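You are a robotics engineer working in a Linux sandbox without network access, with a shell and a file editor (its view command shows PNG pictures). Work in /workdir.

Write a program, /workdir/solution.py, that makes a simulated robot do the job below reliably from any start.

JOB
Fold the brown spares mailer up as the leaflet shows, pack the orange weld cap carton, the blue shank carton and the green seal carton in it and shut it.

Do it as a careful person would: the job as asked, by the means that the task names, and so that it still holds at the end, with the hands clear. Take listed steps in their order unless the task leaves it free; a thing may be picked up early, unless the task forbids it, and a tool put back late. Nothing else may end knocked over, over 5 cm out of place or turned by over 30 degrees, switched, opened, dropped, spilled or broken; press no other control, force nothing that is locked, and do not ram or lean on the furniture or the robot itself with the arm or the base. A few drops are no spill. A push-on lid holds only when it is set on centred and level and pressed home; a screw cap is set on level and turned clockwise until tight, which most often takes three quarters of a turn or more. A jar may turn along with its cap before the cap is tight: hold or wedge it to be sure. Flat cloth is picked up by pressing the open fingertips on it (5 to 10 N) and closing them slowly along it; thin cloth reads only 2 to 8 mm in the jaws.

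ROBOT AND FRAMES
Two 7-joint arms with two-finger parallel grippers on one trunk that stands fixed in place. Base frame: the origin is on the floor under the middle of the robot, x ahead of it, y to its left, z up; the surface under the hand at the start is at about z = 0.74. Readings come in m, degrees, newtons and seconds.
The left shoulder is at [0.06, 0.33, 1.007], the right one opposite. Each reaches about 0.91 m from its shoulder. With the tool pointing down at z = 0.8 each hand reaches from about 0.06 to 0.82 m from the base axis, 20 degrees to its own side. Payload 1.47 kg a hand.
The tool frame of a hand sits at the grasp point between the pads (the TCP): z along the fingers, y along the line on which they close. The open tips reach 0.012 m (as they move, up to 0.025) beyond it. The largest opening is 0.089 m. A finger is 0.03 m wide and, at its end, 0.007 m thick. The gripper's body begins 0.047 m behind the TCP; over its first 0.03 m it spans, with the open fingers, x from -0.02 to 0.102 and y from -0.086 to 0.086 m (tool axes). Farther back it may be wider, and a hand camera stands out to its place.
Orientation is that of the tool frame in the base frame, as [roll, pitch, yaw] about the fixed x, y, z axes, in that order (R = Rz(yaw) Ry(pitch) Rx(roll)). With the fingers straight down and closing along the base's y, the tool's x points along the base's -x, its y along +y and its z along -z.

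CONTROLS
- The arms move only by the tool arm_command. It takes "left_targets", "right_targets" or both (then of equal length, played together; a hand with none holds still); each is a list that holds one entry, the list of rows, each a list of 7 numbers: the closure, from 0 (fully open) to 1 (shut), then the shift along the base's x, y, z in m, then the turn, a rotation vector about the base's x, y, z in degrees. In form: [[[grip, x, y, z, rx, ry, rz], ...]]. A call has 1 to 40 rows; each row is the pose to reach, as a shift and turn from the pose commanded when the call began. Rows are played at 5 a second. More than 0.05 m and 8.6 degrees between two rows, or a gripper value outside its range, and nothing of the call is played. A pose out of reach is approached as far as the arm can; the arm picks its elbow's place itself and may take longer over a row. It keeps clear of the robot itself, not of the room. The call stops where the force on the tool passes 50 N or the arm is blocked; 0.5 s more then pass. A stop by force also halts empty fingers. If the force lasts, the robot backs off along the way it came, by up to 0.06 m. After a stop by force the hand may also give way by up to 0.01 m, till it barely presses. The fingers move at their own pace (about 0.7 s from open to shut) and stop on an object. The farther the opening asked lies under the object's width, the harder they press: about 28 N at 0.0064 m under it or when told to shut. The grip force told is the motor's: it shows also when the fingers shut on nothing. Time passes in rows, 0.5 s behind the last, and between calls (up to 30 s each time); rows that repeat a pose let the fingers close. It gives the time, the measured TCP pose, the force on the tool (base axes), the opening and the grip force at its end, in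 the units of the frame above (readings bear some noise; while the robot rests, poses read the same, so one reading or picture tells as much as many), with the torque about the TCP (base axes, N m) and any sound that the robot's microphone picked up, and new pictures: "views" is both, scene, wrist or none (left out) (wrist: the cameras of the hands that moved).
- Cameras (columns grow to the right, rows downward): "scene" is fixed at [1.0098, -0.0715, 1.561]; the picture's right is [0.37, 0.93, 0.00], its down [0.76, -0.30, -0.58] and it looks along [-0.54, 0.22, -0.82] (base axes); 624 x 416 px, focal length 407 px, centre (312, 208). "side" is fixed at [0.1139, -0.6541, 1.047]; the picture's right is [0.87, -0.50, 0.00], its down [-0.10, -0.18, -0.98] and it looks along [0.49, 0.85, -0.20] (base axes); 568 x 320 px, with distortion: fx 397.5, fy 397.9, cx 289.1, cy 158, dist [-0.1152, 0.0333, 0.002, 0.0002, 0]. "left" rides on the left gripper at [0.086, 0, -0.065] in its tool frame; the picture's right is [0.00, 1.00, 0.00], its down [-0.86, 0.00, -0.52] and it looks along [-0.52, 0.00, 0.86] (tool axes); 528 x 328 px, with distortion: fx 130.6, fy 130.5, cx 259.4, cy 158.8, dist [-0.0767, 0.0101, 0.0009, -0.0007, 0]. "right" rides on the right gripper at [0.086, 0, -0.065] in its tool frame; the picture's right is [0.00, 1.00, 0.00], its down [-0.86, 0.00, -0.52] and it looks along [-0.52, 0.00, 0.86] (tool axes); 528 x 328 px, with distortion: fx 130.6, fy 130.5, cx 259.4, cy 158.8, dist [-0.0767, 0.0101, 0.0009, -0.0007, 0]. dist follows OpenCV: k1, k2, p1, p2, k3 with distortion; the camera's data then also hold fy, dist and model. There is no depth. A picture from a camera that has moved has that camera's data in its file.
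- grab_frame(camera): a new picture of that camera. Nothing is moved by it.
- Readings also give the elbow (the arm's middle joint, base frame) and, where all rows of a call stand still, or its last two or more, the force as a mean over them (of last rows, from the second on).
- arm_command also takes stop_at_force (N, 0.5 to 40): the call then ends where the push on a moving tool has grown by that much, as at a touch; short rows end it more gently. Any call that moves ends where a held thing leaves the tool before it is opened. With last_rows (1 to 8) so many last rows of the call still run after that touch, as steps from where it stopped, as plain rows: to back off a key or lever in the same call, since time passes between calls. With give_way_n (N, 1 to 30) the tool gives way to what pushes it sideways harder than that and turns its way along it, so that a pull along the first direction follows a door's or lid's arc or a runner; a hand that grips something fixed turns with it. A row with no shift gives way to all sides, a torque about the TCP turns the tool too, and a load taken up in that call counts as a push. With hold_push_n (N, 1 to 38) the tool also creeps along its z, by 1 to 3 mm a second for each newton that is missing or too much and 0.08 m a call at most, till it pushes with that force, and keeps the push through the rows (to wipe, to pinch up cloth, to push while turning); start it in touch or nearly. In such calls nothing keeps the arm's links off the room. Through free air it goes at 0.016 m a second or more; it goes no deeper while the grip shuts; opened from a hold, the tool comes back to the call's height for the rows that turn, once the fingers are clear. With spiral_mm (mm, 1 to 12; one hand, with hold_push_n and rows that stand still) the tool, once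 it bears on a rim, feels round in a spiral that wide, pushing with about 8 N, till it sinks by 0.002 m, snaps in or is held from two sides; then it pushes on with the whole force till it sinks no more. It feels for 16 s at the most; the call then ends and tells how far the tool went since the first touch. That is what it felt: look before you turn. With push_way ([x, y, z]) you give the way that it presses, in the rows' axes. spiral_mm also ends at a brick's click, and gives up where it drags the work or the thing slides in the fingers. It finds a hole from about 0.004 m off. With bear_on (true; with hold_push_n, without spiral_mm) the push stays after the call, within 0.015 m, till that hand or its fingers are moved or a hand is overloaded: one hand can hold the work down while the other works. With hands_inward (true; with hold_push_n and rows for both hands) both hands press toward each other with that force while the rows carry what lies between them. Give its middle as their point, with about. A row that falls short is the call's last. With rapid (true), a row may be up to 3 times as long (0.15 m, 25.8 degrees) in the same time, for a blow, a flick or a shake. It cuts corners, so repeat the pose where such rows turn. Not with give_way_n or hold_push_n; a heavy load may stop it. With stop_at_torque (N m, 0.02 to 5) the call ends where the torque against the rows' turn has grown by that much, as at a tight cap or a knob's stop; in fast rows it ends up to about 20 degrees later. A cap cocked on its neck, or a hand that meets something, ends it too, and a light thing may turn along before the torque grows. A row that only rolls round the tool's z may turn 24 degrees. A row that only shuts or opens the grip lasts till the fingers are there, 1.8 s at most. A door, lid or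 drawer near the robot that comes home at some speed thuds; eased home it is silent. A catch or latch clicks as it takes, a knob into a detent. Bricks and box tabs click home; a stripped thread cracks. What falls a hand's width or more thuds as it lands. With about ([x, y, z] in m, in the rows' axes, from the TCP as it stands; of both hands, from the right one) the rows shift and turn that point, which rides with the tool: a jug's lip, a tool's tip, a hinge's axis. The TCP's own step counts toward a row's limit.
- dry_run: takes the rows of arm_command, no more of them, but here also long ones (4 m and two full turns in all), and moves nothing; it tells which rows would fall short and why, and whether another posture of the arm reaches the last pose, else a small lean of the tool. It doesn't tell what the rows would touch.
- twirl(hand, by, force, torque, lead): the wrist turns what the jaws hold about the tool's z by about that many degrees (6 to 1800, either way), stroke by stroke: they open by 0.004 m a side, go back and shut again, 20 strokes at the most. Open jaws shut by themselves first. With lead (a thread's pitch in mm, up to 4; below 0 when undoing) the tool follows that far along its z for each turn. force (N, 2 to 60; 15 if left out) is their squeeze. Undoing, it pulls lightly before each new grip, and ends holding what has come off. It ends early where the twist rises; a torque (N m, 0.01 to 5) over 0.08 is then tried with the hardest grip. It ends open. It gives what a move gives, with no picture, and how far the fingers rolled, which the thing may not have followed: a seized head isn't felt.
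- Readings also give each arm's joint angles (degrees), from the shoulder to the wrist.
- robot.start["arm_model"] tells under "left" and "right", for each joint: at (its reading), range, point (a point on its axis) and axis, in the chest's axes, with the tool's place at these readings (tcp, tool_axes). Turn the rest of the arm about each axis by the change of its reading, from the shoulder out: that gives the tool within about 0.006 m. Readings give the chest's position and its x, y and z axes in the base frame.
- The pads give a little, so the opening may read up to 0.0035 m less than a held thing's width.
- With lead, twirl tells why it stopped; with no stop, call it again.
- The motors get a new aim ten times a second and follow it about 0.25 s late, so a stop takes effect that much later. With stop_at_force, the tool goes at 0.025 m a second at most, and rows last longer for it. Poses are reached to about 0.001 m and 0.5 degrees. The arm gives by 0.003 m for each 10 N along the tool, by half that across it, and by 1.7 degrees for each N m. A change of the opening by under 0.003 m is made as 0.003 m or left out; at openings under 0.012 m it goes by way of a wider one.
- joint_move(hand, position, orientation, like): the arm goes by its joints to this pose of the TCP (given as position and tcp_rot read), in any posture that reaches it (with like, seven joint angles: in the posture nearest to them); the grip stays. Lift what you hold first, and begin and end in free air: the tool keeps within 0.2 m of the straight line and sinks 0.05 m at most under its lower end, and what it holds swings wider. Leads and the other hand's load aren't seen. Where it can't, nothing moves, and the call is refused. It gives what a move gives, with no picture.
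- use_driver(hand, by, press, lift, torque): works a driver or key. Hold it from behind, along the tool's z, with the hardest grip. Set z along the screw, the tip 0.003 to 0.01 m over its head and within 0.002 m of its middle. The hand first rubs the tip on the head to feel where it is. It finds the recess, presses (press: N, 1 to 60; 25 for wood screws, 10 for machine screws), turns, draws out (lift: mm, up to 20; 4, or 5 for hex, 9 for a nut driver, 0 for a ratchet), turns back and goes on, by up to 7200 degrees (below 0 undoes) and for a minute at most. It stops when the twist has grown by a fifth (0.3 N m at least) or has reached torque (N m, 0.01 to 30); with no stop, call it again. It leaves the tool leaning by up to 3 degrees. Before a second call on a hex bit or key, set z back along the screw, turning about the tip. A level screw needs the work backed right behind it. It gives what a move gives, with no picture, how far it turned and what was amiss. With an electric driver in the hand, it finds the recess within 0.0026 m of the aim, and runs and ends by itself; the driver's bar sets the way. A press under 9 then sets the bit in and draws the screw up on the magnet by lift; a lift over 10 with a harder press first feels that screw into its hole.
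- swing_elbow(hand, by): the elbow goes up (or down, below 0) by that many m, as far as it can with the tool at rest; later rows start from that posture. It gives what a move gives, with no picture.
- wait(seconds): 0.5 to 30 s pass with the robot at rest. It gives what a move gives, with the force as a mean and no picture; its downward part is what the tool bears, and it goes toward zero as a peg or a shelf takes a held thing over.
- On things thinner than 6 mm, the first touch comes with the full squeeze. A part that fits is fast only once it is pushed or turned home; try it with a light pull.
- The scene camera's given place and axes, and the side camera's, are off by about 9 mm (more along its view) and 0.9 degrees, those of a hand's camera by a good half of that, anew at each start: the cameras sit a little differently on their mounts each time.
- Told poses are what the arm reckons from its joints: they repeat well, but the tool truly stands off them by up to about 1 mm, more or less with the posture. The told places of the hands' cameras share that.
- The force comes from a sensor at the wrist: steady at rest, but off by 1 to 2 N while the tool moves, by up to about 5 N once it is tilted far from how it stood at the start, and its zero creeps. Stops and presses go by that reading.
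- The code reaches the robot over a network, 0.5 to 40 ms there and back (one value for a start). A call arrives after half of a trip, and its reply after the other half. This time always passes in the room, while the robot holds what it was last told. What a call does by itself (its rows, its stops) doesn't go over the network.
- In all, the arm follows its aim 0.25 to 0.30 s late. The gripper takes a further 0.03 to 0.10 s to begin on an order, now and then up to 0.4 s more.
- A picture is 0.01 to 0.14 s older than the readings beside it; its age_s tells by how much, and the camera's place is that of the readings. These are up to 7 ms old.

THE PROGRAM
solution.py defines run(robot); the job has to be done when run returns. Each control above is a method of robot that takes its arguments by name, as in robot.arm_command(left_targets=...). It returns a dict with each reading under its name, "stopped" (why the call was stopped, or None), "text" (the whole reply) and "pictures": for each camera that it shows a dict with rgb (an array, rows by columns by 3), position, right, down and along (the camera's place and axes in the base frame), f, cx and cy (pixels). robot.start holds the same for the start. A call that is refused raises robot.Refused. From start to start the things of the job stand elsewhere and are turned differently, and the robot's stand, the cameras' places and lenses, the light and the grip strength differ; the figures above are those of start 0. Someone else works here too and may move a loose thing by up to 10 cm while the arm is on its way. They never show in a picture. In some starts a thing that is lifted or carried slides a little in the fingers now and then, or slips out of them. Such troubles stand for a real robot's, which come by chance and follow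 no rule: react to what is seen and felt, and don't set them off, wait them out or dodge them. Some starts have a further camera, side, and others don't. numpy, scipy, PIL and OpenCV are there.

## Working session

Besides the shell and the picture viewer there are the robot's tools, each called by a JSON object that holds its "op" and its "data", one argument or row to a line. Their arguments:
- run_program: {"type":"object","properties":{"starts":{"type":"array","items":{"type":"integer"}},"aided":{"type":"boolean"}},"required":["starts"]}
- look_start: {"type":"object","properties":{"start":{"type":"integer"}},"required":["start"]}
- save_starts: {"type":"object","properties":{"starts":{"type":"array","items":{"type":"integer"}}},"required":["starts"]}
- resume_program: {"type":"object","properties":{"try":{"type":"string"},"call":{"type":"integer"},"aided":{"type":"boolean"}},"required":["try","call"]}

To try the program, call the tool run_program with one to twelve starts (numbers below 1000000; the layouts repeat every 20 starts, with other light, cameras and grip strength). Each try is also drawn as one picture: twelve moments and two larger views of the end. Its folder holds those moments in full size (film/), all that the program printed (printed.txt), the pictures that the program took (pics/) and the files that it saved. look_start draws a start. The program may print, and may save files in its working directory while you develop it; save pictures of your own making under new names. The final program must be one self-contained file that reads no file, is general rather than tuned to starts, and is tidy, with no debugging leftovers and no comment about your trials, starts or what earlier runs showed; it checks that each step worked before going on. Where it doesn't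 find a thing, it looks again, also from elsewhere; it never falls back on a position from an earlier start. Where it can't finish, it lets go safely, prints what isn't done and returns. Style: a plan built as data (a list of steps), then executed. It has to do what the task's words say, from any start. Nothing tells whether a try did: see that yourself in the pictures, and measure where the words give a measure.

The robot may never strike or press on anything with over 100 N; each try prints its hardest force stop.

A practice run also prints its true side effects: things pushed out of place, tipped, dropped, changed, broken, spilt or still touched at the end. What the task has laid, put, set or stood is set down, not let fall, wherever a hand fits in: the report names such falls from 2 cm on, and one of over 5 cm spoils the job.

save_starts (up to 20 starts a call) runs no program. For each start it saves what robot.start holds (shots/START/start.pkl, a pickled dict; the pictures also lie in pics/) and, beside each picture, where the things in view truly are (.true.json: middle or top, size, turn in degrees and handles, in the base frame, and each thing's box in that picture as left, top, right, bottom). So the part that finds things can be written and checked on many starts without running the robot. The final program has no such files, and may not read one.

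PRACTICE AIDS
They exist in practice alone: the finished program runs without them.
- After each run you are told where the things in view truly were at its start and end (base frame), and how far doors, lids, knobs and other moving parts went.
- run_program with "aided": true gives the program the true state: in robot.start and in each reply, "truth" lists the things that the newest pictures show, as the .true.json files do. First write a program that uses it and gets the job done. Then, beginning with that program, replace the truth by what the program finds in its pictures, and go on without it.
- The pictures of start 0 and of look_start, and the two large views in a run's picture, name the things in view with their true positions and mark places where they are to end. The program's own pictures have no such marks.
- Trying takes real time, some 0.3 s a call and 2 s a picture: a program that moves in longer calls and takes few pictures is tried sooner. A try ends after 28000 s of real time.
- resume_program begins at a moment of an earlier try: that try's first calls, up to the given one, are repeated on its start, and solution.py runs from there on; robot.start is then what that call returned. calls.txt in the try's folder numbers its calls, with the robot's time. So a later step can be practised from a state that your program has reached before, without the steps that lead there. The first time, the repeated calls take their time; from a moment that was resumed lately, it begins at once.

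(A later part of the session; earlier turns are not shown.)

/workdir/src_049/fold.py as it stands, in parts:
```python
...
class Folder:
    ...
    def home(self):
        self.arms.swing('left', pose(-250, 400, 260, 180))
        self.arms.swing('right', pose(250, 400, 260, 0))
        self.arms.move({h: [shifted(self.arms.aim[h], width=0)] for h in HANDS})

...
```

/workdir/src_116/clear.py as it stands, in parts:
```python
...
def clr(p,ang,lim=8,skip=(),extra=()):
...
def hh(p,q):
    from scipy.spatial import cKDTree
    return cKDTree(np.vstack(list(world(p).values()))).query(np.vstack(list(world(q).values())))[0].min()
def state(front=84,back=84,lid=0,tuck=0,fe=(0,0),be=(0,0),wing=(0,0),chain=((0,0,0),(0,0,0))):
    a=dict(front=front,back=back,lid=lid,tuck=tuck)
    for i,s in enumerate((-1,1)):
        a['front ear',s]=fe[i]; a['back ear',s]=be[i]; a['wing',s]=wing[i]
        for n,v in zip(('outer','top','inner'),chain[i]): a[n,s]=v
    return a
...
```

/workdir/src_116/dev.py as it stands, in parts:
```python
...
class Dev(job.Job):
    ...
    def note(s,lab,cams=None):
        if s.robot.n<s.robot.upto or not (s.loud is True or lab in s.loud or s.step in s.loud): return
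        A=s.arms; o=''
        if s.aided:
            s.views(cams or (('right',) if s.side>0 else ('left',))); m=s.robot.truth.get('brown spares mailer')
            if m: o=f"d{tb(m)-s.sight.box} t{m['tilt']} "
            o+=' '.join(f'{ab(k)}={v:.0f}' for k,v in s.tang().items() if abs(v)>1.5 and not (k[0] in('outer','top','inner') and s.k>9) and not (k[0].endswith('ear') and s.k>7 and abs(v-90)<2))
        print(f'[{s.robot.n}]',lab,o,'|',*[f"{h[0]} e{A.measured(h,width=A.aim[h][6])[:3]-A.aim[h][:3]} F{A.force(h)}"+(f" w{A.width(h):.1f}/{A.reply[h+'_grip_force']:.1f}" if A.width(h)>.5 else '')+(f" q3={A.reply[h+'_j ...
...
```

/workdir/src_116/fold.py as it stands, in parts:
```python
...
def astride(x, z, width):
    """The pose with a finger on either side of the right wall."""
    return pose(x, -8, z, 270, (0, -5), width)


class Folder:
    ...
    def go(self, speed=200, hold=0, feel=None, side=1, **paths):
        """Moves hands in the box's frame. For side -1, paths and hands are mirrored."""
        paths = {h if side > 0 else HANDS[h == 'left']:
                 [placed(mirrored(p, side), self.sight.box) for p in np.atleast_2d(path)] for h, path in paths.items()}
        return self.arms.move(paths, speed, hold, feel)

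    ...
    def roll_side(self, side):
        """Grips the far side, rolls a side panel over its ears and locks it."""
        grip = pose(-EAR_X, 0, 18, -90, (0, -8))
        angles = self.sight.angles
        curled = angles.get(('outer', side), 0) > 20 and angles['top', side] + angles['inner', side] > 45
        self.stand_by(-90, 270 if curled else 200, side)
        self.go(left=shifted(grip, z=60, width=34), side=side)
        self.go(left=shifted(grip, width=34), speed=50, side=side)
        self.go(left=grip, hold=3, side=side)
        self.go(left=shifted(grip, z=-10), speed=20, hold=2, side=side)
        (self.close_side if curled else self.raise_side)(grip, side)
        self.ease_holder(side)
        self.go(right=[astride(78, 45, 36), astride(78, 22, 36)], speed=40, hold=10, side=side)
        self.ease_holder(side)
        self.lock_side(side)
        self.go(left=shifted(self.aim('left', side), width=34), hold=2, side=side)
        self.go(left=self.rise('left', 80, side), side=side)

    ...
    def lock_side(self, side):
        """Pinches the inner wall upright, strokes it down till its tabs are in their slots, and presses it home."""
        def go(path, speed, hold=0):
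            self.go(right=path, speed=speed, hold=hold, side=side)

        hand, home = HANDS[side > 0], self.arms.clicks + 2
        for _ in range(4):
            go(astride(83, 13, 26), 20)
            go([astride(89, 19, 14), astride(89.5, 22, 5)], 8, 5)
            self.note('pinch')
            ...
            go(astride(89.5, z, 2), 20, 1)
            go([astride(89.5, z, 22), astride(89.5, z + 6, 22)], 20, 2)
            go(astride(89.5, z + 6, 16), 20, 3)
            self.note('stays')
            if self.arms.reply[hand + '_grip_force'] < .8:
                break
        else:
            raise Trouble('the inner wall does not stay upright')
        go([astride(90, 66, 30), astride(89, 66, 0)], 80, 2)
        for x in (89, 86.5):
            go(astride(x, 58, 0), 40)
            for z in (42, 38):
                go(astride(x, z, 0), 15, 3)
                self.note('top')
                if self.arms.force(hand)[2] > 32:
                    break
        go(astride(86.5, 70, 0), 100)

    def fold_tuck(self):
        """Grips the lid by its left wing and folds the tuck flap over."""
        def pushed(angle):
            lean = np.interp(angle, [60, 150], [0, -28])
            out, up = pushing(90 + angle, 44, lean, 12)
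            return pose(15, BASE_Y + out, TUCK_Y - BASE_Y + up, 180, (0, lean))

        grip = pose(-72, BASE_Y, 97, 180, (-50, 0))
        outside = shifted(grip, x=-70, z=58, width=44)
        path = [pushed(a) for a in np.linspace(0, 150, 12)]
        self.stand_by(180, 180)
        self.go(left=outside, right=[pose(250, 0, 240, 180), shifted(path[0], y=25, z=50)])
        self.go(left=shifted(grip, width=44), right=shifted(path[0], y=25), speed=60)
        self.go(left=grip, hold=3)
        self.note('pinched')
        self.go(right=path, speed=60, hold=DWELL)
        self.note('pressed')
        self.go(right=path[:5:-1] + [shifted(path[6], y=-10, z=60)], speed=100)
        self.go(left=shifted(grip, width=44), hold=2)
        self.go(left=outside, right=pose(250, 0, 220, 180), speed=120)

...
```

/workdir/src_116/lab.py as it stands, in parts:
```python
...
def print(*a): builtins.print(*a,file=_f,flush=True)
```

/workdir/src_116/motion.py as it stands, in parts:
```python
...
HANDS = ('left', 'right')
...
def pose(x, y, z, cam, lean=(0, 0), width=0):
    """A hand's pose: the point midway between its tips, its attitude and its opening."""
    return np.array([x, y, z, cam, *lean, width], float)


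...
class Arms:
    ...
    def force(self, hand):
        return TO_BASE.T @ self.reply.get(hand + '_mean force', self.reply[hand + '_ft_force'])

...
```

```bash
cd /workdir; python3 - <<'E'
p='src/fold.py'; s=open(p).read()
old=s[s.index("        go([astride(90, 66, 30), astride(89, 66, 0)], 80, 2)"):s.index("    def fold_tuck(self):")]
new='''        go([astride(90, 66, 30), astride(89, 66, 0)], 80, 2)

    def press_side(self, side):
        """Presses a side wall's top home, with the finger tips turned across it so that they cannot slip off."""
        def across(z):
            return pose(89, -28, z, 235, (0, -5))

        self.go(right=[across(66), across(58)], speed=60, side=side)
        for z in (42, 38):
            self.go(right=across(z), speed=15, hold=3, side=side)
            self.note('top')
            if self.arms.force(HANDS[side > 0])[2] > 32:
                break
        self.go(right=across(70), speed=100, side=side)
        self.note('off')

'''
s=s.replace(old,new)
s=s.replace('''"""Pinches the inner wall upright, strokes it down till its tabs are in their slots, and presses it home."""''','''"""Pinches the inner wall upright and strokes it down till its tabs are in their slots."""''')
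s=s.replace("        self.lock_side(side)\n","        self.lock_side(side)\n        self.press_side(side)\n")
open(p,'w').write(s)
E
cd src; sed -n 1,66p clear.py | head -70
```

```text
"""offline clearance between gripper and panels"""
from blank import *
np.set_printoptions(precision=1,suppress=True,linewidth=200)
def _box(x0,x1,y0,y1,h0,h1,step=4):
    g=[np.linspace(a,b,max(2,int(abs(b-a)/step)+2)) for a,b in((x0,x1),(y0,y1),(h0,h1))]
    P=np.stack(np.meshgrid(*g,indexing='ij'),-1); m=np.ones(P.shape[:3],bool); m[1:-1,1:-1,1:-1]=False
    return P[m]
def grip_pts(w):
    """tool frame points (x, y, height above tip)"""
    o={}; h=w/2; fl=np.interp(w,[0,45,89],[50,70,82]); d=np.interp(w,[0,45,89],[0,1.5,16.8])
    f=[_box(-15,15,h,h+7,0,10,2),_box(-15,15,h,h+12,10,42,3)]
    for t in np.linspace(0,1,6): f.append(_box(-15,15,h+(12-8)*1+t*(fl-h-16),h+12+t*(fl-h-12),42+20*t,46+20*t,4))
    f.append(_box(-15,15,fl-20,fl,62,100,5))
    f=np.vstack(f); o['fin']=np.vstack([f,f*[1,-1,1]]); 
    o['tip']=o['fin'][o['fin'][:,2]<=42]; o['knuckle']=o['fin'][o['fin'][:,2]>42]; del o['fin']
    o['body']=np.vstack([_box(-26,26,-52,52,72-d,105-d,6),_box(-55,35,-52,52,105-d,145-d,6),_box(-42,42,-42,42,145-d,260-d,8)])
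    o['cam']=np.vstack([_box(82,112,-22,22,90-d,120-d,5),_box(35,100,-15,15,115-d,150-d,6)])
    return o
def world(p):
    R=attitude(p[3],p[4:6]); return {k:(v*[1,1,-1])@R.T+p[:3] for k,v in grip_pts(p[6]).items()}
def pdist(P,poly):
    poly=np.array(poly,float); a=poly; b=np.roll(poly,-1,0); e=b-a
    d=P[:,None,:2]-a; t=np.clip((d*e).sum(-1)/(e*e).sum(-1),0,1); dd=np.linalg.norm(d-t[...,None]*e,axis=-1).min(1)
    cr=e[:,0]*d[...,1]-e[:,1]*d[...,0]; ins=(cr>=0).all(1)|(cr<=0).all(1)
    return np.hypot(np.where(ins,0,dd),P[:,2]-HINGE_Z)-CARD/2
def nm(k): return k if isinstance(k,str) else k[0]+'-+'[k[1]>0]
def clr(p,ang,lim=8,skip=(),extra=()):
    W=world(p); pl=panel_places(ang); o=[]
    for k,(_,_,_,poly) in PANELS.items():
        if k in skip: continue
        R,t=pl[k]
        for part,P in W.items():
            d=pdist((P-t)@R,poly).min()
            if d<lim: o.append(f'{part}/{nm(k)}:{d:.0f}')
    for part,P in W.items():
        if P[:,2].min()<(0 if part=='tip' else lim): o.append(f'{part}/table:{P[:,2].min():.0f}')
        for n,c,s in extra:
            d=np.linalg.norm(np.maximum(np.abs(P-c)-np.array(s)/2,0),axis=1).min()
            if d<lim: o.append(f'{part}/{n}:{d:.0f}')
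    return ' '.join(o)
def hh(p,q):
    from scipy.spatial import cKDTree
    return cKDTree(np.vstack(list(world(p).values()))).query(np.vstack(list(world(q).values())))[0].min()
def state(front=84,back=84,lid=0,tuck=0,fe=(0,0),be=(0,0),wing=(0,0),chain=((0,0,0),(0,0,0))):
    a=dict(front=front,back=back,lid=lid,tuck=tuck)
    for i,s in enumerate((-1,1)):
        a['front ear',s]=fe[i]; a['back ear',s]=be[i]; a['wing',s]=wing[i]
        for n,v in zip(('outer','top','inner'),chain[i]): a[n,s]=v
    return a
def draw(file,items,scale=1.3):
    """items: list of (angles,[poses]); three orthographic views each"""
    rows=[]
    for ang,ps in items:
        pl=panel_places(ang); ims=[]
        for ax in ((0,2),(1,2),(0,1)):
            im=np.full((int(260*scale),int(340*scale),3),255,np.uint8)
            off=np.array([170,20 if ax[1]==2 else 130])
            px=lambda P:np.int32(np.c_[(P[:,ax[0]]+off[0])*scale,im.shape[0]-(P[:,ax[1]]+off[1])*scale])
            for p,c in zip(ps,((200,120,120),(120,190,120))):
                for P in world(p).values():
                    for u in px(P): cv2.circle(im,tuple(map(int,u)),0,c)
            for k,(_,_,_,poly) in PANELS.items():
                R,t=pl[k]; cv2.polylines(im,[px(np.c_[poly,np.full(len(poly),HINGE_Z)]@R.T+t)],True,(20,60,160))
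            ims.append(im)
        rows.append(np.hstack(ims))
    cv2.imwrite(file,np.vstack(rows))
```

```bash
cd /workdir/src; python3 - <<'E'
from clear import *
from fold import *
holder=pose(-90,0,12,-90,(0,-8),3)
for back in (84,92):
  st=state(front=86,back=back,lid=1,fe=(89,89),be=(89,89),chain=((0,0,0),(90,90,90)))
  for p in [astride(89,66,0),astride(89,52,0)]+[(astride(89,66,0)*(1-t)+t*pose(89,-28,66,235,(0,-5))) for t in (.5,1)]+[pose(89,-28,52,235,(0,-5)),pose(89,-20,52,235,(0,-5))]:
    print(back,p,clr(p,st,lim=25,skip=[('top',1),('inner',1),('outer',1),('front ear',1),('back ear',1),'front']),round(hh(p,holder)))
E
cd ..; ./D "stop=11,loud=('top','stays','off')"
```

```text
84 [ 89.  -8.  66. 270.   0.  -5.   0.]  75
84 [ 89.  -8.  52. 270.   0.  -5.   0.]  75
84 [ 89.  -18.   66.  252.5   0.   -5.    0. ]  69
84 [ 89. -28.  66. 235.   0.  -5.   0.]  67
84 [ 89. -28.  52. 235.   0.  -5.   0.]  64
84 [ 89. -20.  52. 235.   0.  -5.   0.] body/lid:23 body/tuck:22 64
92 [ 89.  -8.  66. 270.   0.  -5.   0.] body/lid:19 body/tuck:7 75
92 [ 89.  -8.  52. 270.   0.  -5.   0.] body/lid:9 body/tuck:8 body/wing+:14 75
92 [ 89.  -18.   66.  252.5   0.   -5.    0. ] body/lid:19 body/tuck:4 69
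92 [ 89. -28.  66. 235.   0.  -5.   0.] body/lid:21 body/tuck:7 67
92 [ 89. -28.  52. 235.   0.  -5.   0.] body/lid:10 body/tuck:8 body/wing+:16 64
92 [ 89. -20.  52. 235.   0.  -5.   0.] body/lid:5 body/tuck:-0 body/wing+:13 64
```

{"op": "run_program", "data": {
  "starts": [74,69,81,68,65],
  "aided": true
}}

```text
start 74: the program ran to its end; ended at 577 s after 288 calls; force stops 0; side effects: none; picture: runs/118_start74/film.png
truly, at the start (base frame, m): brown spares mailer middle [0.415, 0.028, 0.741], turned -138.0 degrees; orange weld cap carton middle [0.605, 0.36, 0.753], turned 153.0 degrees; brown spares mailer inside top [0.417, 0.025, 0.743], turned -138.0 degrees; blue shank carton middle [0.565, -0.31, 0.753], turned -33.0 degrees; green seal carton middle [0.4, 0.257, 0.75], turned -21.0 degrees; brown spares mailer right lid wing middle [0.447, -0.157, 0.741], turned to 0.0 degrees (shut 90.0, open 0.0); brown spares mailer right back ear middle [0.383, -0.106, 0.741], turned to 0.0 degrees (shut 90.0, open 0.0); brown spares mailer left front ear middle [0.446, 0.162, 0.741], turned to -0.0 degrees (shut 90.0, open 0.0); brown spares mailer lid middle [0.52, -0.089, 0.741], turned to -0.0 degrees (shut 90.0, open 0.0); brown spares mailer back wall middle [0.468, -0.031, 0.741], turned to -0.0 degrees (shut 90.0, open 0.0); brown spares mailer tuck flap middle [0.57, -0.144, 0.741], turned to -0.0 degrees (shut 90.0, open 0.0); brown spares mailer right outer wall middle [0.326, -0.052, 0.741], turned to -0.0 degrees (shut 90.0, open 0.0); brown spares mailer front wall middle [0.361, 0.086, 0.741], turned to 0.0 degrees (shut 90.0, open 0.0); brown spares mailer left outer wall middle [0.503, 0.108, 0.741], turned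 to -0.0 degrees (shut 90.0, open 0.0); brown spares mailer left wall top middle [0.524, 0.127, 0.741], turned to 0.0 degrees (shut 90.0, open 0.0); brown spares mailer right wall top middle [0.305, -0.072, 0.741], turned to 0.0 degrees (shut 90.0, open 0.0)
truly, at the end (base frame, m): brown spares mailer middle [0.404, 0.024, 0.741], turned -90.0 degrees; orange weld cap carton middle [0.556, 0.341, 0.753], turned -1.0 degrees; brown spares mailer inside top [0.408, 0.024, 0.743], turned -90.0 degrees; blue shank carton middle [0.557, -0.308, 0.753], turned 0.0 degrees; green seal carton middle [0.407, 0.34, 0.75], turned 0.0 degrees; brown spares mailer right lid wing middle [0.459, -0.077, 0.846], turned to 0.0 degrees (shut 90.0, open 0.0); brown spares mailer left lid wing middle [0.459, 0.124, 0.846], turned to 0.2 degrees (shut 90.0, open 0.0); brown spares mailer right wall top middle [0.404, -0.067, 0.792], turned to 92.6 degrees (shut 90.0, open 0.0); brown spares mailer left wall top middle [0.404, 0.114, 0.792], turned to 91.4 degrees (shut 90.0, open 0.0); brown spares mailer right outer wall middle [0.404, -0.07, 0.767], turned to 89.4 degrees (shut 90.0, open 0.0); brown spares mailer left outer wall middle [0.404, 0.117, 0.767], turned to 89.4 degrees (shut 90.0, open 0.0); brown spares mailer right inner wall middle [0.404, -0.063, 0.767], turned to 86.6 degrees (shut 90.0, open 0.0); brown spares mailer left inner wall middle [0.404, 0.11, 0.767], turned to 87.8 degrees (shut 90.0, open 0.0); brown spares mailer right front ear middle [0.373, -0.066, 0.766], turned to 89.5 degrees (shut 90.0, open 0.0); brown spares mailer right back ear middle [0.435, -0.066, 0.766], turned to 89.5 degrees (shut 90.0, open 0.0); brown spares mailer left front ear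 middle [0.373, 0.114, 0.766], turned to 89.5 degrees (shut 90.0, open 0.0)
truly, parts that move: brown spares mailer right lid wing turns from 90 (shut) to 0 (open) degrees: 0 at the start, 0 to 0 on the way, 0 at the end; brown spares mailer right back ear turns from 90 (shut) to 0 (open) degrees: 0 at the start, -27.6 to 140.3 on the way, 89.5 at the end; brown spares mailer left front ear turns from 90 (shut) to 0 (open) degrees: -0 at the start, -33.8 to 145.5 on the way, 89.5 at the end; brown spares mailer lid turns from 90 (shut) to 0 (open) degrees: -0 at the start, -0 to 1.5 on the way, 0.8 at the end; brown spares mailer back wall turns from 90 (shut) to 0 (open) degrees: -0 at the start, -0 to 147.9 on the way, 87.8 at the end; brown spares mailer tuck flap turns from 90 (shut) to 0 (open) degrees: -0 at the start, -0 to 1.2 on the way, 1.1 at the end; brown spares mailer right outer wall turns from 90 (shut) to 0 (open) degrees: -0 at the start, -0 to 90.6 on the way, 89.4 at the end; brown spares mailer front wall turns from 90 (shut) to 0 (open) degrees: 0 at the start, 0 to 148.2 on the way, 87.8 at the end

start 69: the program ran to its end; ended at 581 s after 274 calls; force stops 0; side effects: none; picture: runs/118_start69/film.png
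truly, at the start (base frame, m): brown spares mailer middle [0.557, 0.003, 0.741], turned -15.0 degrees; orange weld cap carton middle [0.562, 0.38, 0.753], turned -81.0 degrees; brown spares mailer inside top [0.558, 0.007, 0.743], turned -15.0 degrees; blue shank carton middle [0.595, -0.164, 0.753], turned -13.0 degrees; green seal carton middle [0.675, 0.33, 0.75], turned 110.0 degrees; brown spares mailer left front ear middle [0.427, -0.043, 0.741], turned to -0.0 degrees (shut 90.0, open 0.0); brown spares mailer left wall top middle [0.414, 0.042, 0.741], turned to 0.0 degrees (shut 90.0, open 0.0); brown spares mailer left outer wall middle [0.442, 0.034, 0.741], turned to -0.0 degrees (shut 90.0, open 0.0); brown spares mailer left inner wall middle [0.387, 0.049, 0.741], turned to 0.0 degrees (shut 90.0, open 0.0); brown spares mailer left lid wing middle [0.501, 0.183, 0.741], turned to 0.0 degrees (shut 90.0, open 0.0); brown spares mailer front wall middle [0.536, -0.073, 0.741], turned to 0.0 degrees (shut 90.0, open 0.0); brown spares mailer left back ear middle [0.468, 0.108, 0.741], turned to 0.0 degrees (shut 90.0, open 0.0); brown spares mailer lid middle [0.598, 0.155, 0.741], turned to -0.0 degrees (shut 90.0, open 0.0); brown spares mailer tuck flap middle [0.617, 0.227, 0.741], turned to -0.0 degrees (shut 90.0, open 0.0); brown spares mailer back wall middle [0.577, 0.08, 0.741], turned to -0.0 degrees (shut 90.0, open 0.0); brown spares mailer right front ear middle [0.646, -0.102, 0.741], turned to -0.0 degrees (shut 90.0, open 0.0)
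truly, at the end (base frame, m): brown spares mailer middle [0.439, 0.023, 0.741], turned -91.0 degrees; orange weld cap carton middle [0.562, 0.38, 0.753], turned -81.0 degrees; brown spares mailer inside top [0.443, 0.023, 0.743], turned -91.0 degrees; blue shank carton middle [0.579, -0.281, 0.753], turned 0.0 degrees; green seal carton middle [0.457, 0.341, 0.75], turned -180.0 degrees; brown spares mailer right lid wing middle [0.493, -0.078, 0.846], turned to 0.0 degrees (shut 90.0, open 0.0); brown spares mailer left lid wing middle [0.495, 0.123, 0.846], turned to 0.2 degrees (shut 90.0, open 0.0); brown spares mailer right wall top middle [0.438, -0.067, 0.792], turned to 92.6 degrees (shut 90.0, open 0.0); brown spares mailer left wall top middle [0.44, 0.113, 0.793], turned to 85.9 degrees (shut 90.0, open 0.0); brown spares mailer right outer wall middle [0.438, -0.071, 0.767], turned to 89.4 degrees (shut 90.0, open 0.0); brown spares mailer left outer wall middle [0.44, 0.116, 0.767], turned to 89.4 degrees (shut 90.0, open 0.0); brown spares mailer right inner wall middle [0.438, -0.063, 0.767], turned to 86.6 degrees (shut 90.0, open 0.0); brown spares mailer left inner wall middle [0.44, 0.109, 0.768], turned to 93.2 degrees (shut 90.0, open 0.0); brown spares mailer right back ear middle [0.469, -0.068, 0.766], turned to 89.5 degrees (shut 90.0, open 0.0); brown spares mailer left front ear middle [0.41, 0.114, 0.766], turned to 89.5 degrees (shut 90.0, open 0.0); brown spares mailer right front ear middle [0.407, -0.067, 0.766], turned to 89.5 degrees (shut 90.0, open 0.0)
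truly, parts that move: brown spares mailer left front ear turns from 90 (shut) to 0 (open) degrees: -0 at the start, -27.9 to 146.1 on the way, 89.5 at the end; brown spares mailer left wall top turns from 90 (shut) to 0 (open) degrees: 0 at the start, -0.2 to 87.6 on the way, 85.9 at the end; brown spares mailer left outer wall turns from 90 (shut) to 0 (open) degrees: -0 at the start, -0 to 90.6 on the way, 89.4 at the end; brown spares mailer left inner wall turns from 90 (shut) to 0 (open) degrees: 0 at the start, 0 to 110.1 on the way, 93.2 at the end; brown spares mailer left lid wing turns from 90 (shut) to 0 (open) degrees: 0 at the start, 0 to 0.2 on the way, 0.2 at the end; brown spares mailer front wall turns from 90 (shut) to 0 (open) degrees: 0 at the start, 0 to 146.8 on the way, 87.8 at the end; brown spares mailer left back ear turns from 90 (shut) to 0 (open) degrees: 0 at the start, -24.9 to 140.1 on the way, 89.5 at the end; brown spares mailer lid turns from 90 (shut) to 0 (open) degrees: -0 at the start, -0 to 1.4 on the way, 0.8 at the end

start 81: the program ran to its end; ended at 617 s after 292 calls; force stops 0; side effects: none; picture: runs/118_start81/film.png
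truly, at the start (base frame, m): brown spares mailer middle [0.683, 0.064, 0.741], turned 57.0 degrees; orange weld cap carton middle [0.723, 0.292, 0.753], turned -73.0 degrees; brown spares mailer inside top [0.679, 0.066, 0.743], turned 57.0 degrees; blue shank carton middle [0.488, -0.12, 0.753], turned 30.0 degrees; green seal carton middle [0.585, 0.33, 0.75], turned 127.0 degrees; brown spares mailer left inner wall middle [0.588, -0.085, 0.741], turned to 0.0 degrees (shut 90.0, open 0.0); brown spares mailer left back ear middle [0.556, 0.01, 0.741], turned to 0.0 degrees (shut 90.0, open 0.0); brown spares mailer left wall top middle [0.603, -0.061, 0.741], turned to 0.0 degrees (shut 90.0, open 0.0); brown spares mailer left lid wing middle [0.495, 0.065, 0.741], turned to 0.0 degrees (shut 90.0, open 0.0); brown spares mailer left outer wall middle [0.619, -0.036, 0.741], turned to -0.0 degrees (shut 90.0, open 0.0); brown spares mailer tuck flap middle [0.488, 0.189, 0.741], turned to -0.0 degrees (shut 90.0, open 0.0); brown spares mailer left front ear middle [0.688, -0.074, 0.741], turned to -0.0 degrees (shut 90.0, open 0.0); brown spares mailer back wall middle [0.616, 0.107, 0.741], turned to -0.0 degrees (shut 90.0, open 0.0); brown spares mailer lid middle [0.55, 0.149, 0.741], turned to -0.0 degrees (shut 90.0, open 0.0); brown spares mailer right lid wing middle [0.603, 0.234, 0.741], turned to 0.0 degrees (shut 90.0, open 0.0); brown spares mailer front wall middle [0.75, 0.021, 0.741], turned to 0.0 degrees (shut 90.0, open 0.0)
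truly, at the end (base frame, m): brown spares mailer middle [0.49, 0.023, 0.741], turned -90.0 degrees; orange weld cap carton middle [0.581, 0.44, 0.753], turned 0.0 degrees; brown spares mailer inside top [0.494, 0.023, 0.743], turned -90.0 degrees; blue shank carton middle [0.482, -0.28, 0.753], turned 0.0 degrees; green seal carton middle [0.581, 0.34, 0.75], turned 0.0 degrees; brown spares mailer right lid wing middle [0.544, -0.078, 0.846], turned to 0.0 degrees (shut 90.0, open 0.0); brown spares mailer left lid wing middle [0.545, 0.123, 0.846], turned to 0.2 degrees (shut 90.0, open 0.0); brown spares mailer right wall top middle [0.489, -0.067, 0.792], turned to 92.6 degrees (shut 90.0, open 0.0); brown spares mailer left wall top middle [0.491, 0.113, 0.793], turned to 87.3 degrees (shut 90.0, open 0.0); brown spares mailer right outer wall middle [0.489, -0.071, 0.767], turned to 89.4 degrees (shut 90.0, open 0.0); brown spares mailer left outer wall middle [0.491, 0.117, 0.767], turned to 89.4 degrees (shut 90.0, open 0.0); brown spares mailer right inner wall middle [0.489, -0.063, 0.767], turned to 86.6 degrees (shut 90.0, open 0.0); brown spares mailer left inner wall middle [0.491, 0.109, 0.768], turned to 91.9 degrees (shut 90.0, open 0.0); brown spares mailer right back ear middle [0.52, -0.067, 0.766], turned to 89.5 degrees (shut 90.0, open 0.0); brown spares mailer right front ear middle [0.459, -0.067, 0.766], turned to 89.5 degrees (shut 90.0, open 0.0); brown spares mailer left front ear middle [0.46, 0.113, 0.766], turned to 89.5 degrees (shut 90.0, open 0.0)
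truly, parts that move: brown spares mailer left inner wall turns from 90 (shut) to 0 (open) degrees: 0 at the start, 0 to 109.9 on the way, 91.9 at the end; brown spares mailer left back ear turns from 90 (shut) to 0 (open) degrees: 0 at the start, -23.4 to 141.1 on the way, 89.5 at the end; brown spares mailer left wall top turns from 90 (shut) to 0 (open) degrees: 0 at the start, -0.1 to 88.8 on the way, 87.3 at the end; brown spares mailer left lid wing turns from 90 (shut) to 0 (open) degrees: 0 at the start, 0 to 0.2 on the way, 0.2 at the end; brown spares mailer left outer wall turns from 90 (shut) to 0 (open) degrees: -0 at the start, -0 to 90.6 on the way, 89.4 at the end; brown spares mailer tuck flap turns from 90 (shut) to 0 (open) degrees: -0 at the start, -0 to 1.2 on the way, 1.1 at the end; brown spares mailer left front ear turns from 90 (shut) to 0 (open) degrees: -0 at the start, -27.3 to 144.7 on the way, 89.5 at the end; brown spares mailer back wall turns from 90 (shut) to 0 (open) degrees: -0 at the start, -0 to 146.5 on the way, 87.7 at the end

start 68: the program ran to its end; ended at 533 s after 259 calls; force stops 0; side effects: none; picture: runs/118_start68/film.png
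truly, at the start (base frame, m): brown spares mailer middle [0.339, 0.031, 0.741], turned -106.0 degrees; orange weld cap carton middle [0.26, 0.4, 0.753], turned 61.0 degrees; brown spares mailer inside top [0.343, 0.03, 0.743], turned -106.0 degrees; blue shank carton middle [0.33, -0.254, 0.753], turned 153.0 degrees; green seal carton middle [0.405, 0.382, 0.75], turned 154.0 degrees; brown spares mailer tuck flap middle [0.561, -0.034, 0.741], turned to -0.0 degrees (shut 90.0, open 0.0); brown spares mailer lid middle [0.49, -0.013, 0.741], turned to -0.0 degrees (shut 90.0, open 0.0); leaflet middle [0.736, 0.063, 0.873], turned -94.0 degrees; brown spares mailer left lid wing middle [0.519, 0.083, 0.741], turned to 0.0 degrees (shut 90.0, open 0.0); brown spares mailer right lid wing middle [0.463, -0.11, 0.741], turned to 0.0 degrees (shut 90.0, open 0.0); brown spares mailer back wall middle [0.415, 0.009, 0.741], turned to -0.0 degrees (shut 90.0, open 0.0); brown spares mailer left back ear middle [0.446, 0.118, 0.741], turned to 0.0 degrees (shut 90.0, open 0.0); brown spares mailer right back ear middle [0.382, -0.1, 0.741], turned to 0.0 degrees (shut 90.0, open 0.0); red hose coupler middle [0.38, 0.61, 0.748], turned 0.0 degrees; brown spares mailer left outer wall middle [0.372, 0.145, 0.741], turned to -0.0 degrees (shut 90.0, open 0.0); blue hose coupler middle [0.31, 0.61, 0.748], turned 0.0 degrees
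truly, at the end (base frame, m): brown spares mailer middle [0.403, 0.022, 0.741], turned -90.0 degrees; orange weld cap carton middle [0.26, 0.4, 0.753], turned 61.0 degrees; brown spares mailer inside top [0.407, 0.022, 0.743], turned -90.0 degrees; blue shank carton middle [0.331, -0.281, 0.753], turned 180.0 degrees; green seal carton middle [0.405, 0.382, 0.75], turned 154.0 degrees; brown spares mailer right lid wing middle [0.458, -0.078, 0.846], turned to 0.0 degrees (shut 90.0, open 0.0); brown spares mailer left lid wing middle [0.459, 0.122, 0.846], turned to 0.2 degrees (shut 90.0, open 0.0); brown spares mailer right wall top middle [0.403, -0.068, 0.792], turned to 92.6 degrees (shut 90.0, open 0.0); brown spares mailer left wall top middle [0.404, 0.113, 0.792], turned to 91.7 degrees (shut 90.0, open 0.0); brown spares mailer right outer wall middle [0.403, -0.071, 0.767], turned to 89.4 degrees (shut 90.0, open 0.0); brown spares mailer left outer wall middle [0.404, 0.116, 0.767], turned to 89.4 degrees (shut 90.0, open 0.0); brown spares mailer right inner wall middle [0.403, -0.064, 0.767], turned to 86.6 degrees (shut 90.0, open 0.0); brown spares mailer left inner wall middle [0.404, 0.109, 0.767], turned to 87.5 degrees (shut 90.0, open 0.0); brown spares mailer right back ear middle [0.434, -0.068, 0.766], turned to 89.5 degrees (shut 90.0, open 0.0); brown spares mailer left front ear middle [0.373, 0.113, 0.766], turned to 89.4 degrees (shut 90.0, open 0.0); brown spares mailer left back ear middle [0.434, 0.112, 0.766], turned to 89.4 degrees (shut 90.0, open 0.0)
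truly, parts that move: brown spares mailer tuck flap turns from 90 (shut) to 0 (open) degrees: -0 at the start, -0 to 1.2 on the way, 1.1 at the end; brown spares mailer lid turns from 90 (shut) to 0 (open) degrees: -0 at the start, -0 to 1.5 on the way, 0.4 at the end; brown spares mailer left lid wing turns from 90 (shut) to 0 (open) degrees: 0 at the start, 0 to 0.2 on the way, 0.2 at the end; brown spares mailer right lid wing turns from 90 (shut) to 0 (open) degrees: 0 at the start, 0 to 0 on the way, 0 at the end; brown spares mailer back wall turns from 90 (shut) to 0 (open) degrees: -0 at the start, -0 to 148.4 on the way, 87.8 at the end; brown spares mailer left back ear turns from 90 (shut) to 0 (open) degrees: 0 at the start, -28.1 to 140.4 on the way, 89.4 at the end; brown spares mailer right back ear turns from 90 (shut) to 0 (open) degrees: 0 at the start, -28.1 to 141.1 on the way, 89.5 at the end; brown spares mailer left outer wall turns from 90 (shut) to 0 (open) degrees: -0 at the start, -0 to 90.5 on the way, 89.4 at the end

start 65: the program ran to its end; ended at 667 s after 310 calls; force stops 0; side effects: none; picture: runs/118_start65/film.png
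truly, at the start (base frame, m): brown spares mailer middle [0.615, -0.033, 0.741], turned 107.0 degrees; orange weld cap carton middle [0.584, 0.335, 0.753], turned -104.0 degrees; brown spares mailer inside top [0.611, -0.035, 0.743], turned 107.0 degrees; blue shank carton middle [0.459, -0.318, 0.753], turned 129.0 degrees; green seal carton middle [0.45, 0.229, 0.75], turned -144.0 degrees; brown spares mailer right inner wall middle [0.564, 0.135, 0.741], turned to 0.0 degrees (shut 90.0, open 0.0); brown spares mailer right wall top middle [0.572, 0.108, 0.741], turned to 0.0 degrees (shut 90.0, open 0.0); brown spares mailer right back ear middle [0.507, 0.053, 0.741], turned to 0.0 degrees (shut 90.0, open 0.0); brown spares mailer left lid wing middle [0.491, -0.175, 0.741], turned to 0.0 degrees (shut 90.0, open 0.0); brown spares mailer right outer wall middle [0.581, 0.081, 0.741], turned to -0.0 degrees (shut 90.0, open 0.0); brown spares mailer tuck flap middle [0.393, -0.1, 0.741], turned to -0.0 degrees (shut 90.0, open 0.0); brown spares mailer right lid wing middle [0.434, 0.017, 0.741], turned to 0.0 degrees (shut 90.0, open 0.0); brown spares mailer lid middle [0.464, -0.079, 0.741], turned to -0.0 degrees (shut 90.0, open 0.0); brown spares mailer left back ear middle [0.572, -0.164, 0.741], turned to 0.0 degrees (shut 90.0, open 0.0); brown spares mailer right front ear middle [0.657, 0.097, 0.741], turned to -0.0 degrees (shut 90.0, open 0.0); brown spares mailer back wall middle [0.538, -0.056, 0.741], turned to -0.0 degrees (shut 90.0, open 0.0)
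truly, at the end (base frame, m): brown spares mailer middle [0.5, 0.019, 0.741], turned -91.0 degrees; orange weld cap carton middle [0.584, 0.335, 0.753], turned -104.0 degrees; brown spares mailer inside top [0.504, 0.019, 0.743], turned -91.0 degrees; blue shank carton middle [0.459, -0.318, 0.753], turned 129.0 degrees; green seal carton middle [0.457, 0.339, 0.75], turned 180.0 degrees; brown spares mailer right lid wing middle [0.554, -0.082, 0.846], turned to 0.0 degrees (shut 90.0, open 0.0); brown spares mailer left lid wing middle [0.556, 0.119, 0.846], turned to 0.1 degrees (shut 90.0, open 0.0); brown spares mailer left wall top middle [0.501, 0.109, 0.793], turned to 86.1 degrees (shut 90.0, open 0.0); brown spares mailer right wall top middle [0.499, -0.071, 0.792], turned to 92.5 degrees (shut 90.0, open 0.0); brown spares mailer left outer wall middle [0.501, 0.113, 0.767], turned to 89.4 degrees (shut 90.0, open 0.0); brown spares mailer right outer wall middle [0.499, -0.074, 0.767], turned to 89.4 degrees (shut 90.0, open 0.0); brown spares mailer left inner wall middle [0.501, 0.106, 0.768], turned to 93.1 degrees (shut 90.0, open 0.0); brown spares mailer right inner wall middle [0.499, -0.067, 0.767], turned to 86.6 degrees (shut 90.0, open 0.0); brown spares mailer right back ear middle [0.53, -0.071, 0.766], turned to 89.5 degrees (shut 90.0, open 0.0); brown spares mailer left front ear middle [0.47, 0.11, 0.766], turned to 89.5 degrees (shut 90.0, open 0.0); brown spares mailer left back ear middle [0.532, 0.109, 0.766], turned to 89.5 degrees (shut 90.0, open 0.0)
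truly, parts that move: brown spares mailer right inner wall turns from 90 (shut) to 0 (open) degrees: 0 at the start, 0 to 109.4 on the way, 86.6 at the end; brown spares mailer right wall top turns from 90 (shut) to 0 (open) degrees: 0 at the start, -0.1 to 99.2 on the way, 92.5 at the end; brown spares mailer right back ear turns from 90 (shut) to 0 (open) degrees: 0 at the start, -21.5 to 138.5 on the way, 89.5 at the end; brown spares mailer left lid wing turns from 90 (shut) to 0 (open) degrees: 0 at the start, 0 to 0.2 on the way, 0.1 at the end; brown spares mailer right outer wall turns from 90 (shut) to 0 (open) degrees: -0 at the start, -0 to 90.5 on the way, 89.4 at the end; brown spares mailer tuck flap turns from 90 (shut) to 0 (open) degrees: -0 at the start, -0 to 1.2 on the way, 1.1 at the end; brown spares mailer right lid wing turns from 90 (shut) to 0 (open) degrees: 0 at the start, 0 to 0 on the way, 0 at the end; brown spares mailer lid turns from 90 (shut) to 0 (open) degrees: -0 at the start, -0 to 1.5 on the way, 0.8 at the end
```

```bash
cd /workdir; cp sol_116.py solution.py; for d in runs/118*; do echo "## $d"; grep -E "stop |T:|FAIL|!" $d/log.txt | grep -v "held thing" | cut -c1-150;  sed -n '/^==9/,$p' $d/log.txt | sed 's/  */ /g; s/\[ /[/g; s/ \(front\|back\|lid\|tuck\|[lr][fb]e\|[lr]w\)=[-0-9/]*//g; s/ w[0-9.]*\/[0-9.]*//g' | cut -c1-190; done
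```

```text
## runs/118_start65
== stop 11 @310
==9 roll_side @178
[205] stays d[-1.1 -0. -0.3] t0 li=114 lt=58 lo=90 | l e[0.3 0.1 -0.5] F[1.3 -0. -0.3] r e[-0.5 0.4 0.1] F[-1.7 0.2 0.3]
[218] stays d[-0.1 -1. -0.3] t0 li=114 lt=58 lo=90 | l e[0.4 -0. -0.6] F[1.1 -0. -0.2] r e[-0.3 0.1 0.2] F[-1.5 0.5 0.3]
[222] top d[-0.1 -0. -0.3] t0 li=86 lt=32 lo=62 | l e[7.8 0.9 13.1] F[3.1 -9.4 25.1] r e[0.2 -0. -0.1] F[-0.5 1.9 -1.6]
[224] top d[-0.1 -0. -0.3] t0 li=88 lt=31 lo=64 | l e[9.3 1.4 16.6] F[4. -10.8 30.2] r e[0.2 -0.1 -0.3] F[-0.6 2.2 -2.1]
[226] off d[-0.1 -0. -0.3] t0 li=72 lt=35 lo=52 | l e[-0.4 0.5 -0. ] F[-0.5 0.3 0.6] r e[0.3 0.1 0.1] F[-0.2 0.6 -0.3]
[232] q=0.86 [-19 500 0] lo=50/52 li=87/71
[256] stays d[0.2 -0.6 0.2] t0 li=105 lo=90 lt=74 | l e[-0.2 0.1 -0.1] F[-0.6 0.3 0.2] r e[0. 0.3 0.3] F[0.3 0.6 0.3]
 heard 259 click, click
[260] top d[0.2 0.4 0.2] t0 lt=84 li=96 lo=90 | l e[1.9 0.7 12.4] F[-4.5 -9.2 28.7] r e[0.2 0.2 -0. ] F[0.6 2.5 0. ]
[262] top d[0.2 0.4 0.2] t0 lt=89 li=92 lo=91 | l e[2.2 0.9 15.9] F[-6.7 -12.7 36.8] r e[0.1 -0.2 -0.2] F[0.7 2.8 0. ]
[264] off d[0.2 0.4 0.2] t0 lt=88 li=91 lo=89 | l e[-0.4 0.4 -0.2] F[-0.2 0.4 0.2] q3=46 r e[-0.4 0.1 0.3] F[0. 0.6 0. ]
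[270] q=0.91 [-20 501 0] lo=94/89 li=87/91
==10 roll_side @270
 heard 292 click, click
[296] stays d[1.1 -1.8 -0.5] t0 | l e[0.4 0.2 0.1] F[0.2 0.2 2. ] r e[-0.1 0.2 0. ] F[0. 0.7 0.1]
[300] top d[0.1 -0.8 0.5] t0 | l e[-0.3 0.3 0.1] F[-1.1 1. -0.3] r e[-2.3 1.2 10.7] F[2.7 -5.5 19.6]
[302] top d[0.1 -0.8 0.5] t0 | l e[-0.5 0.4 0.1] F[-2.1 1.7 -0.7] r e[-2.5 1.5 14.6] F[5. -8.6 26.8]
[304] off d[1.1 -0.8 -0.5] t0 | l e[0.2 0.1 0.3] F[-0.6 0.2 0.5] r e[-0.1 0.1 -0.2] F[-0.1 0.5 0.1]
[310] q=0.86 [-20 499 -1] ro=94/89 ri=87/87
== stop 11 @310
## runs/118_start68
== stop 11 @259
==9 roll_side @181
 heard 202 click, click
[206] stays d[0.3 0.1 -0.1] t0 lt=80 li=99 lo=90 | l e[-0.2 -0.1 0.3] F[0.2 0.2 -0.2] r e[0.3 -0.1 0.9] F[0.2 -0.1 1.3]
[210] top d[0.3 1.1 -0.1] t0 lt=94 lo=90 li=87 | l e[1.5 0.5 10.5] F[-3.9 -8.2 24.1] r e[0.4 0. 0.8] F[0.8 1.6 0.4]
[212] top d[1.3 1.1 -0.1] t0 lt=94 lo=90 li=86 | l e[1.6 0.6 14.4] F[-6.1 -10.8 31.4] r e[0.4 -0.1 0.8] F[0.9 2.2 0.1]
[214] off d[0.3 0.1 -0.1] t0 lt=93 li=87 lo=89 | l e[-0.4 0.1 0.2] F[0.2 0.2 -0.3] r e[0.1 -0.4 0.7] F[0.2 0.1 1. ]
[220] q=0.95 [-23 403 0] lo=98/89 li=87/87
==10 roll_side @220
 heard 241 click, click
[245] stays d[-0.2 0.4 0.2] t0 | l e[-0.1 -0.1 0.5] F[0.2 -0.1 0.1] r e[0. -0.4 0.1] F[0.4 0.3 -0.2]
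[249] top d[-0.2 1.4 0.2] t0 | l e[-0.7 -0.3 0.3] F[-1.4 1.1 -0.4] r e[-1.9 0.9 10.8] F[4.2 -6.7 21.3]
[251] top d[-0.2 1.4 0.2] t0 | l e[-0.7 -0.3 0.4] F[-2.2 1.5 -0.5] r e[-2. 1.1 14.7] F[6.7 -8.3 29.6]
[253] off d[0.8 0.4 0.2] t0 | l e[0.2 -0.2 0.6] F[0.3 0. -0.3] r e[0.1 -0.2 0.2] F[0.3 0.1 -0.3]
[259] q=0.93 [-22 402 0] ro=90/89 ri=87/87
== stop 11 @259
## runs/118_start69
== stop 11 @274
==9 roll_side @193
[221] stays d[0.2 0.6 0.3] t0 li=102 lo=90 lt=77 | l e[-0.9 -0.7 0.1] F[0.4 0.3 -0.1] r e[0.2 0.1 0.2] F[-0.3 -0.3 0.3]
 heard 224 click, click
[225] top d[1.2 1.6 -0.7] t0 lt=82 li=97 lo=90 | l e[1.4 0.1 11.8] F[-5. -8.7 26.2] r e[0.4 0. -0.2] F[0.4 0.7 -0.8]
[227] top d[1.2 1.6 -0.7] t0 lt=87 li=92 lo=91 | l e[1.7 0.3 15.1] F[-5.8 -10.8 32.6] r e[0.4 -0.1 -0.6] F[0.5 1. -2.1]
[229] off d[1.2 1.6 -0.7] t0 lt=87 li=92 lo=90 | l e[-0.6 -1.2 0.4] F[0.2 -0.1 0.4] r e[0. 0.2 -0. ] F[0.1 -0.4 -0.6]
[235] q=0.96 [-23 438 -1] lo=94/89 li=87/92
==10 roll_side @235
 heard 256 click, click
[260] stays d[-0.3 0.9 -0.1] t0 | l e[-0.6 -1. 0.4] F[0.3 0.3 0.4] r e[-0.7 0.4 0.7] F[-0.1 -0.5 0. ]
[264] top d[-1.3 1.9 0.9] t0 | l e[-1.4 -1.1 -0. ] F[-1.4 0.9 -1. ] r e[-2.2 1.4 10.8] F[4.8 -7.2 21.9]
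[266] top d[-1.3 1.9 0.9] t0 | l e[-1.5 -1.1 0.1] F[-2.2 1. -0.9] r e[-2.3 1.6 14.7] F[6.7 -8.5 28.7]
[268] off d[-0.3 0.9 -0.1] t0 | l e[-0.2 -0.9 0.5] F[0.7 0.1 0.2] r e[0.4 -0.1 0.5] F[0.3 -0.4 -0.3]
[274] q=0.90 [-23 439 -1] ro=90/89 ri=87/87
== stop 11 @274
## runs/118_start74
== stop 11 @288
==9 roll_side @212
 heard 232 click, click
[236] stays d[0.4 -0.7 0. ] t0 lt=80 li=99 lo=90 | l e[-0.3 -0.3 0.1] F[-0.5 0.1 -0.3] r e[0.3 -0.1 0.4] F[0.5 0.2 0.1]
[240] top d[0.4 0.3 0. ] t0 lt=94 lo=91 li=87 | l e[1.1 -0.2 11.5] F[-6.8 -8.8 25.8] r e[0.4 -0.1 0.3] F[1.3 1.7 -0.6]
[242] top d[0.4 0.3 0. ] t0 lt=94 lo=91 li=86 | l e[1.7 0.2 15.2] F[-8.8 -11.1 34.8] r e[0.6 -0.2 0.2] F[1.8 2. -0.9]
[244] off d[-0.6 -0.7 0. ] t0 lt=93 li=87 lo=89 | l e[0.1 -0.8 0.3] F[-0.5 0.4 -0.4] r e[0. -0.2 0.3] F[0.3 0.4 -0.3]
[250] q=0.95 [-24 404 0] lo=94/89 li=87/87 rq3=53
==10 roll_side @250
 heard 270 click, click
[274] stays d[-0.1 -0.1 -0. ] t0 | l e[0. -0.4 0.8] F[-0.8 -0.2 -0.3] r e[0.3 0. 0.2] F[0.3 0.2 -0.4]
[278] top d[-1.1 -0.1 -0. ] t0 | l e[-0.6 -0.3 0.9] F[-2.4 0.8 -1.1] r e[-2. 0.8 10.6] F[5.2 -7.6 23.9]
[280] top d[-1.1 -0.1 -0. ] t0 | l e[-0.7 -0.3 1. ] F[-3.2 1.2 -1.6] r e[-2.2 0.9 14.5] F[7.8 -10.4 33. ]
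[282] off d[-0.1 -0.1 -0. ] t0 | l e[0.3 0. 0.9] F[-0.9 0.1 -0.2] r e[0.1 -0.6 -0.5] F[0.3 0.2 -0.5]
[288] q=0.88 [-24 403 0] ro=86/89 ri=87/87
== stop 11 @288
## runs/118_start81
== stop 11 @292
==9 roll_side @212
 heard 234 click, click
[238] stays d[0.6 0.6 -0.2] t0 li=100 lt=78 lo=90 | l e[0.8 -0.2 -0.1] F[0. 0.1 -0.1] r e[-0.2 0.3 0.2] F[0.1 -1.1 -0.6]
[242] top d[0.6 1.6 -0.2] t0 lt=85 li=94 lo=91 | l e[2.3 0.8 11.5] F[-3.5 -8.1 23.3] r e[0.1 0.2 -0.1] F[0.7 0.3 -2.4]
[244] top d[0.6 1.6 -0.2] t0 lt=89 li=91 lo=91 | l e[2.7 1.3 15. ] F[-5.1 -10. 31. ] r e[0.1 0.1 -0.3] F[1. 0.5 -3.1]
[246] off d[-0.4 0.6 -0.2] t0 lt=89 li=91 lo=89 | l e[0.1 -0.7 -1.1] F[0.1 0.2 -0.1] r e[-0.6 0.2 0.7] F[-0.1 -1.1 -0.9]
[252] q=0.97 [-24 491 0] lo=94/89 li=87/91
==10 roll_side @252
 heard 274 click, click
[278] stays d[1. -1.2 0.2] t0 | l e[0.7 -0.9 1.1] F[0.1 -0.6 2.8] r e[-0. 0.1 0.4] F[0.1 -1.5 -0.6]
[282] top d[-0. -0.2 0.2] t0 | l e[0.1 -0.5 1.2] F[-0.2 1.2 1.7] r e[-2.2 0.8 10.6] F[3.8 -8.9 20. ]
[284] top d[-0. -0.2 0.2] t0 | l e[0.1 -0.5 1.2] F[-0.8 2.1 1.4] r e[-2.2 0.9 14.5] F[5.3 -10.7 26.4]
[286] off d[1. -1.2 0.2] t0 | l e[0.7 -1.1 1.1] F[-0.3 -0.5 2.4] r e[-0.2 -0.2 -0.5] F[0.1 -1.4 -0.9]
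[292] q=0.90 [-23 488 0] err[-0.3 -1.6 -0.3] ro=90/89 ri=87/87
== stop 11 @292
```

```bash
cd /workdir; python3 - <<'E'
p='src/fold.py'; s=open(p).read()
s=s.replace("""        for z in (42, 38):
            self.go(right=across(z), speed=15, hold=3, side=side)
            self.note('top')
            if self.arms.force(HANDS[side > 0])[2] > 32:
""","""        for z in (42, 38.5, 35.5):
            self.go(right=across(z), speed=15, hold=5, side=side)
            self.note('top')
            if self.arms.force(HANDS[side > 0])[2] > 34:
""")
open(p,'w').write(s)
E
./B; cp -r src src_119; cp solution.py sol_119.py; diff sol_116.py solution.py
```

```text
1400 lines, longest 120
745a746
>         self.press_side(side)
784c785
<         """Pinches the inner wall upright, strokes it down till its tabs are in their slots, and presses it home."""
---
>         """Pinches the inner wall upright and strokes it down till its tabs are in their slots."""
807,813c808,819
<         for x in (89, 86.5):
<             go(astride(x, 58, 0), 40)
<             for z in (42, 38):
<                 go(astride(x, z, 0), 15, 3)
<                 if self.arms.force(hand)[2] > 32:
<                     break
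<         go(astride(86.5, 70, 0), 100)
---
> 
>     def press_side(self, side):
>         """Presses a side wall's top home, with the finger tips turned across it so that they cannot slip off."""
>         def across(z):
>             return pose(89, -28, z, 235, (0, -5))
> 
>         self.go(right=[across(66), across(58)], speed=60, side=side)
>         for z in (42, 38.5, 35.5):
>             self.go(right=across(z), speed=15, hold=5, side=side)
>             if self.arms.force(HANDS[side > 0])[2] > 34:
>                 break
>         self.go(right=across(70), speed=100, side=side)
```

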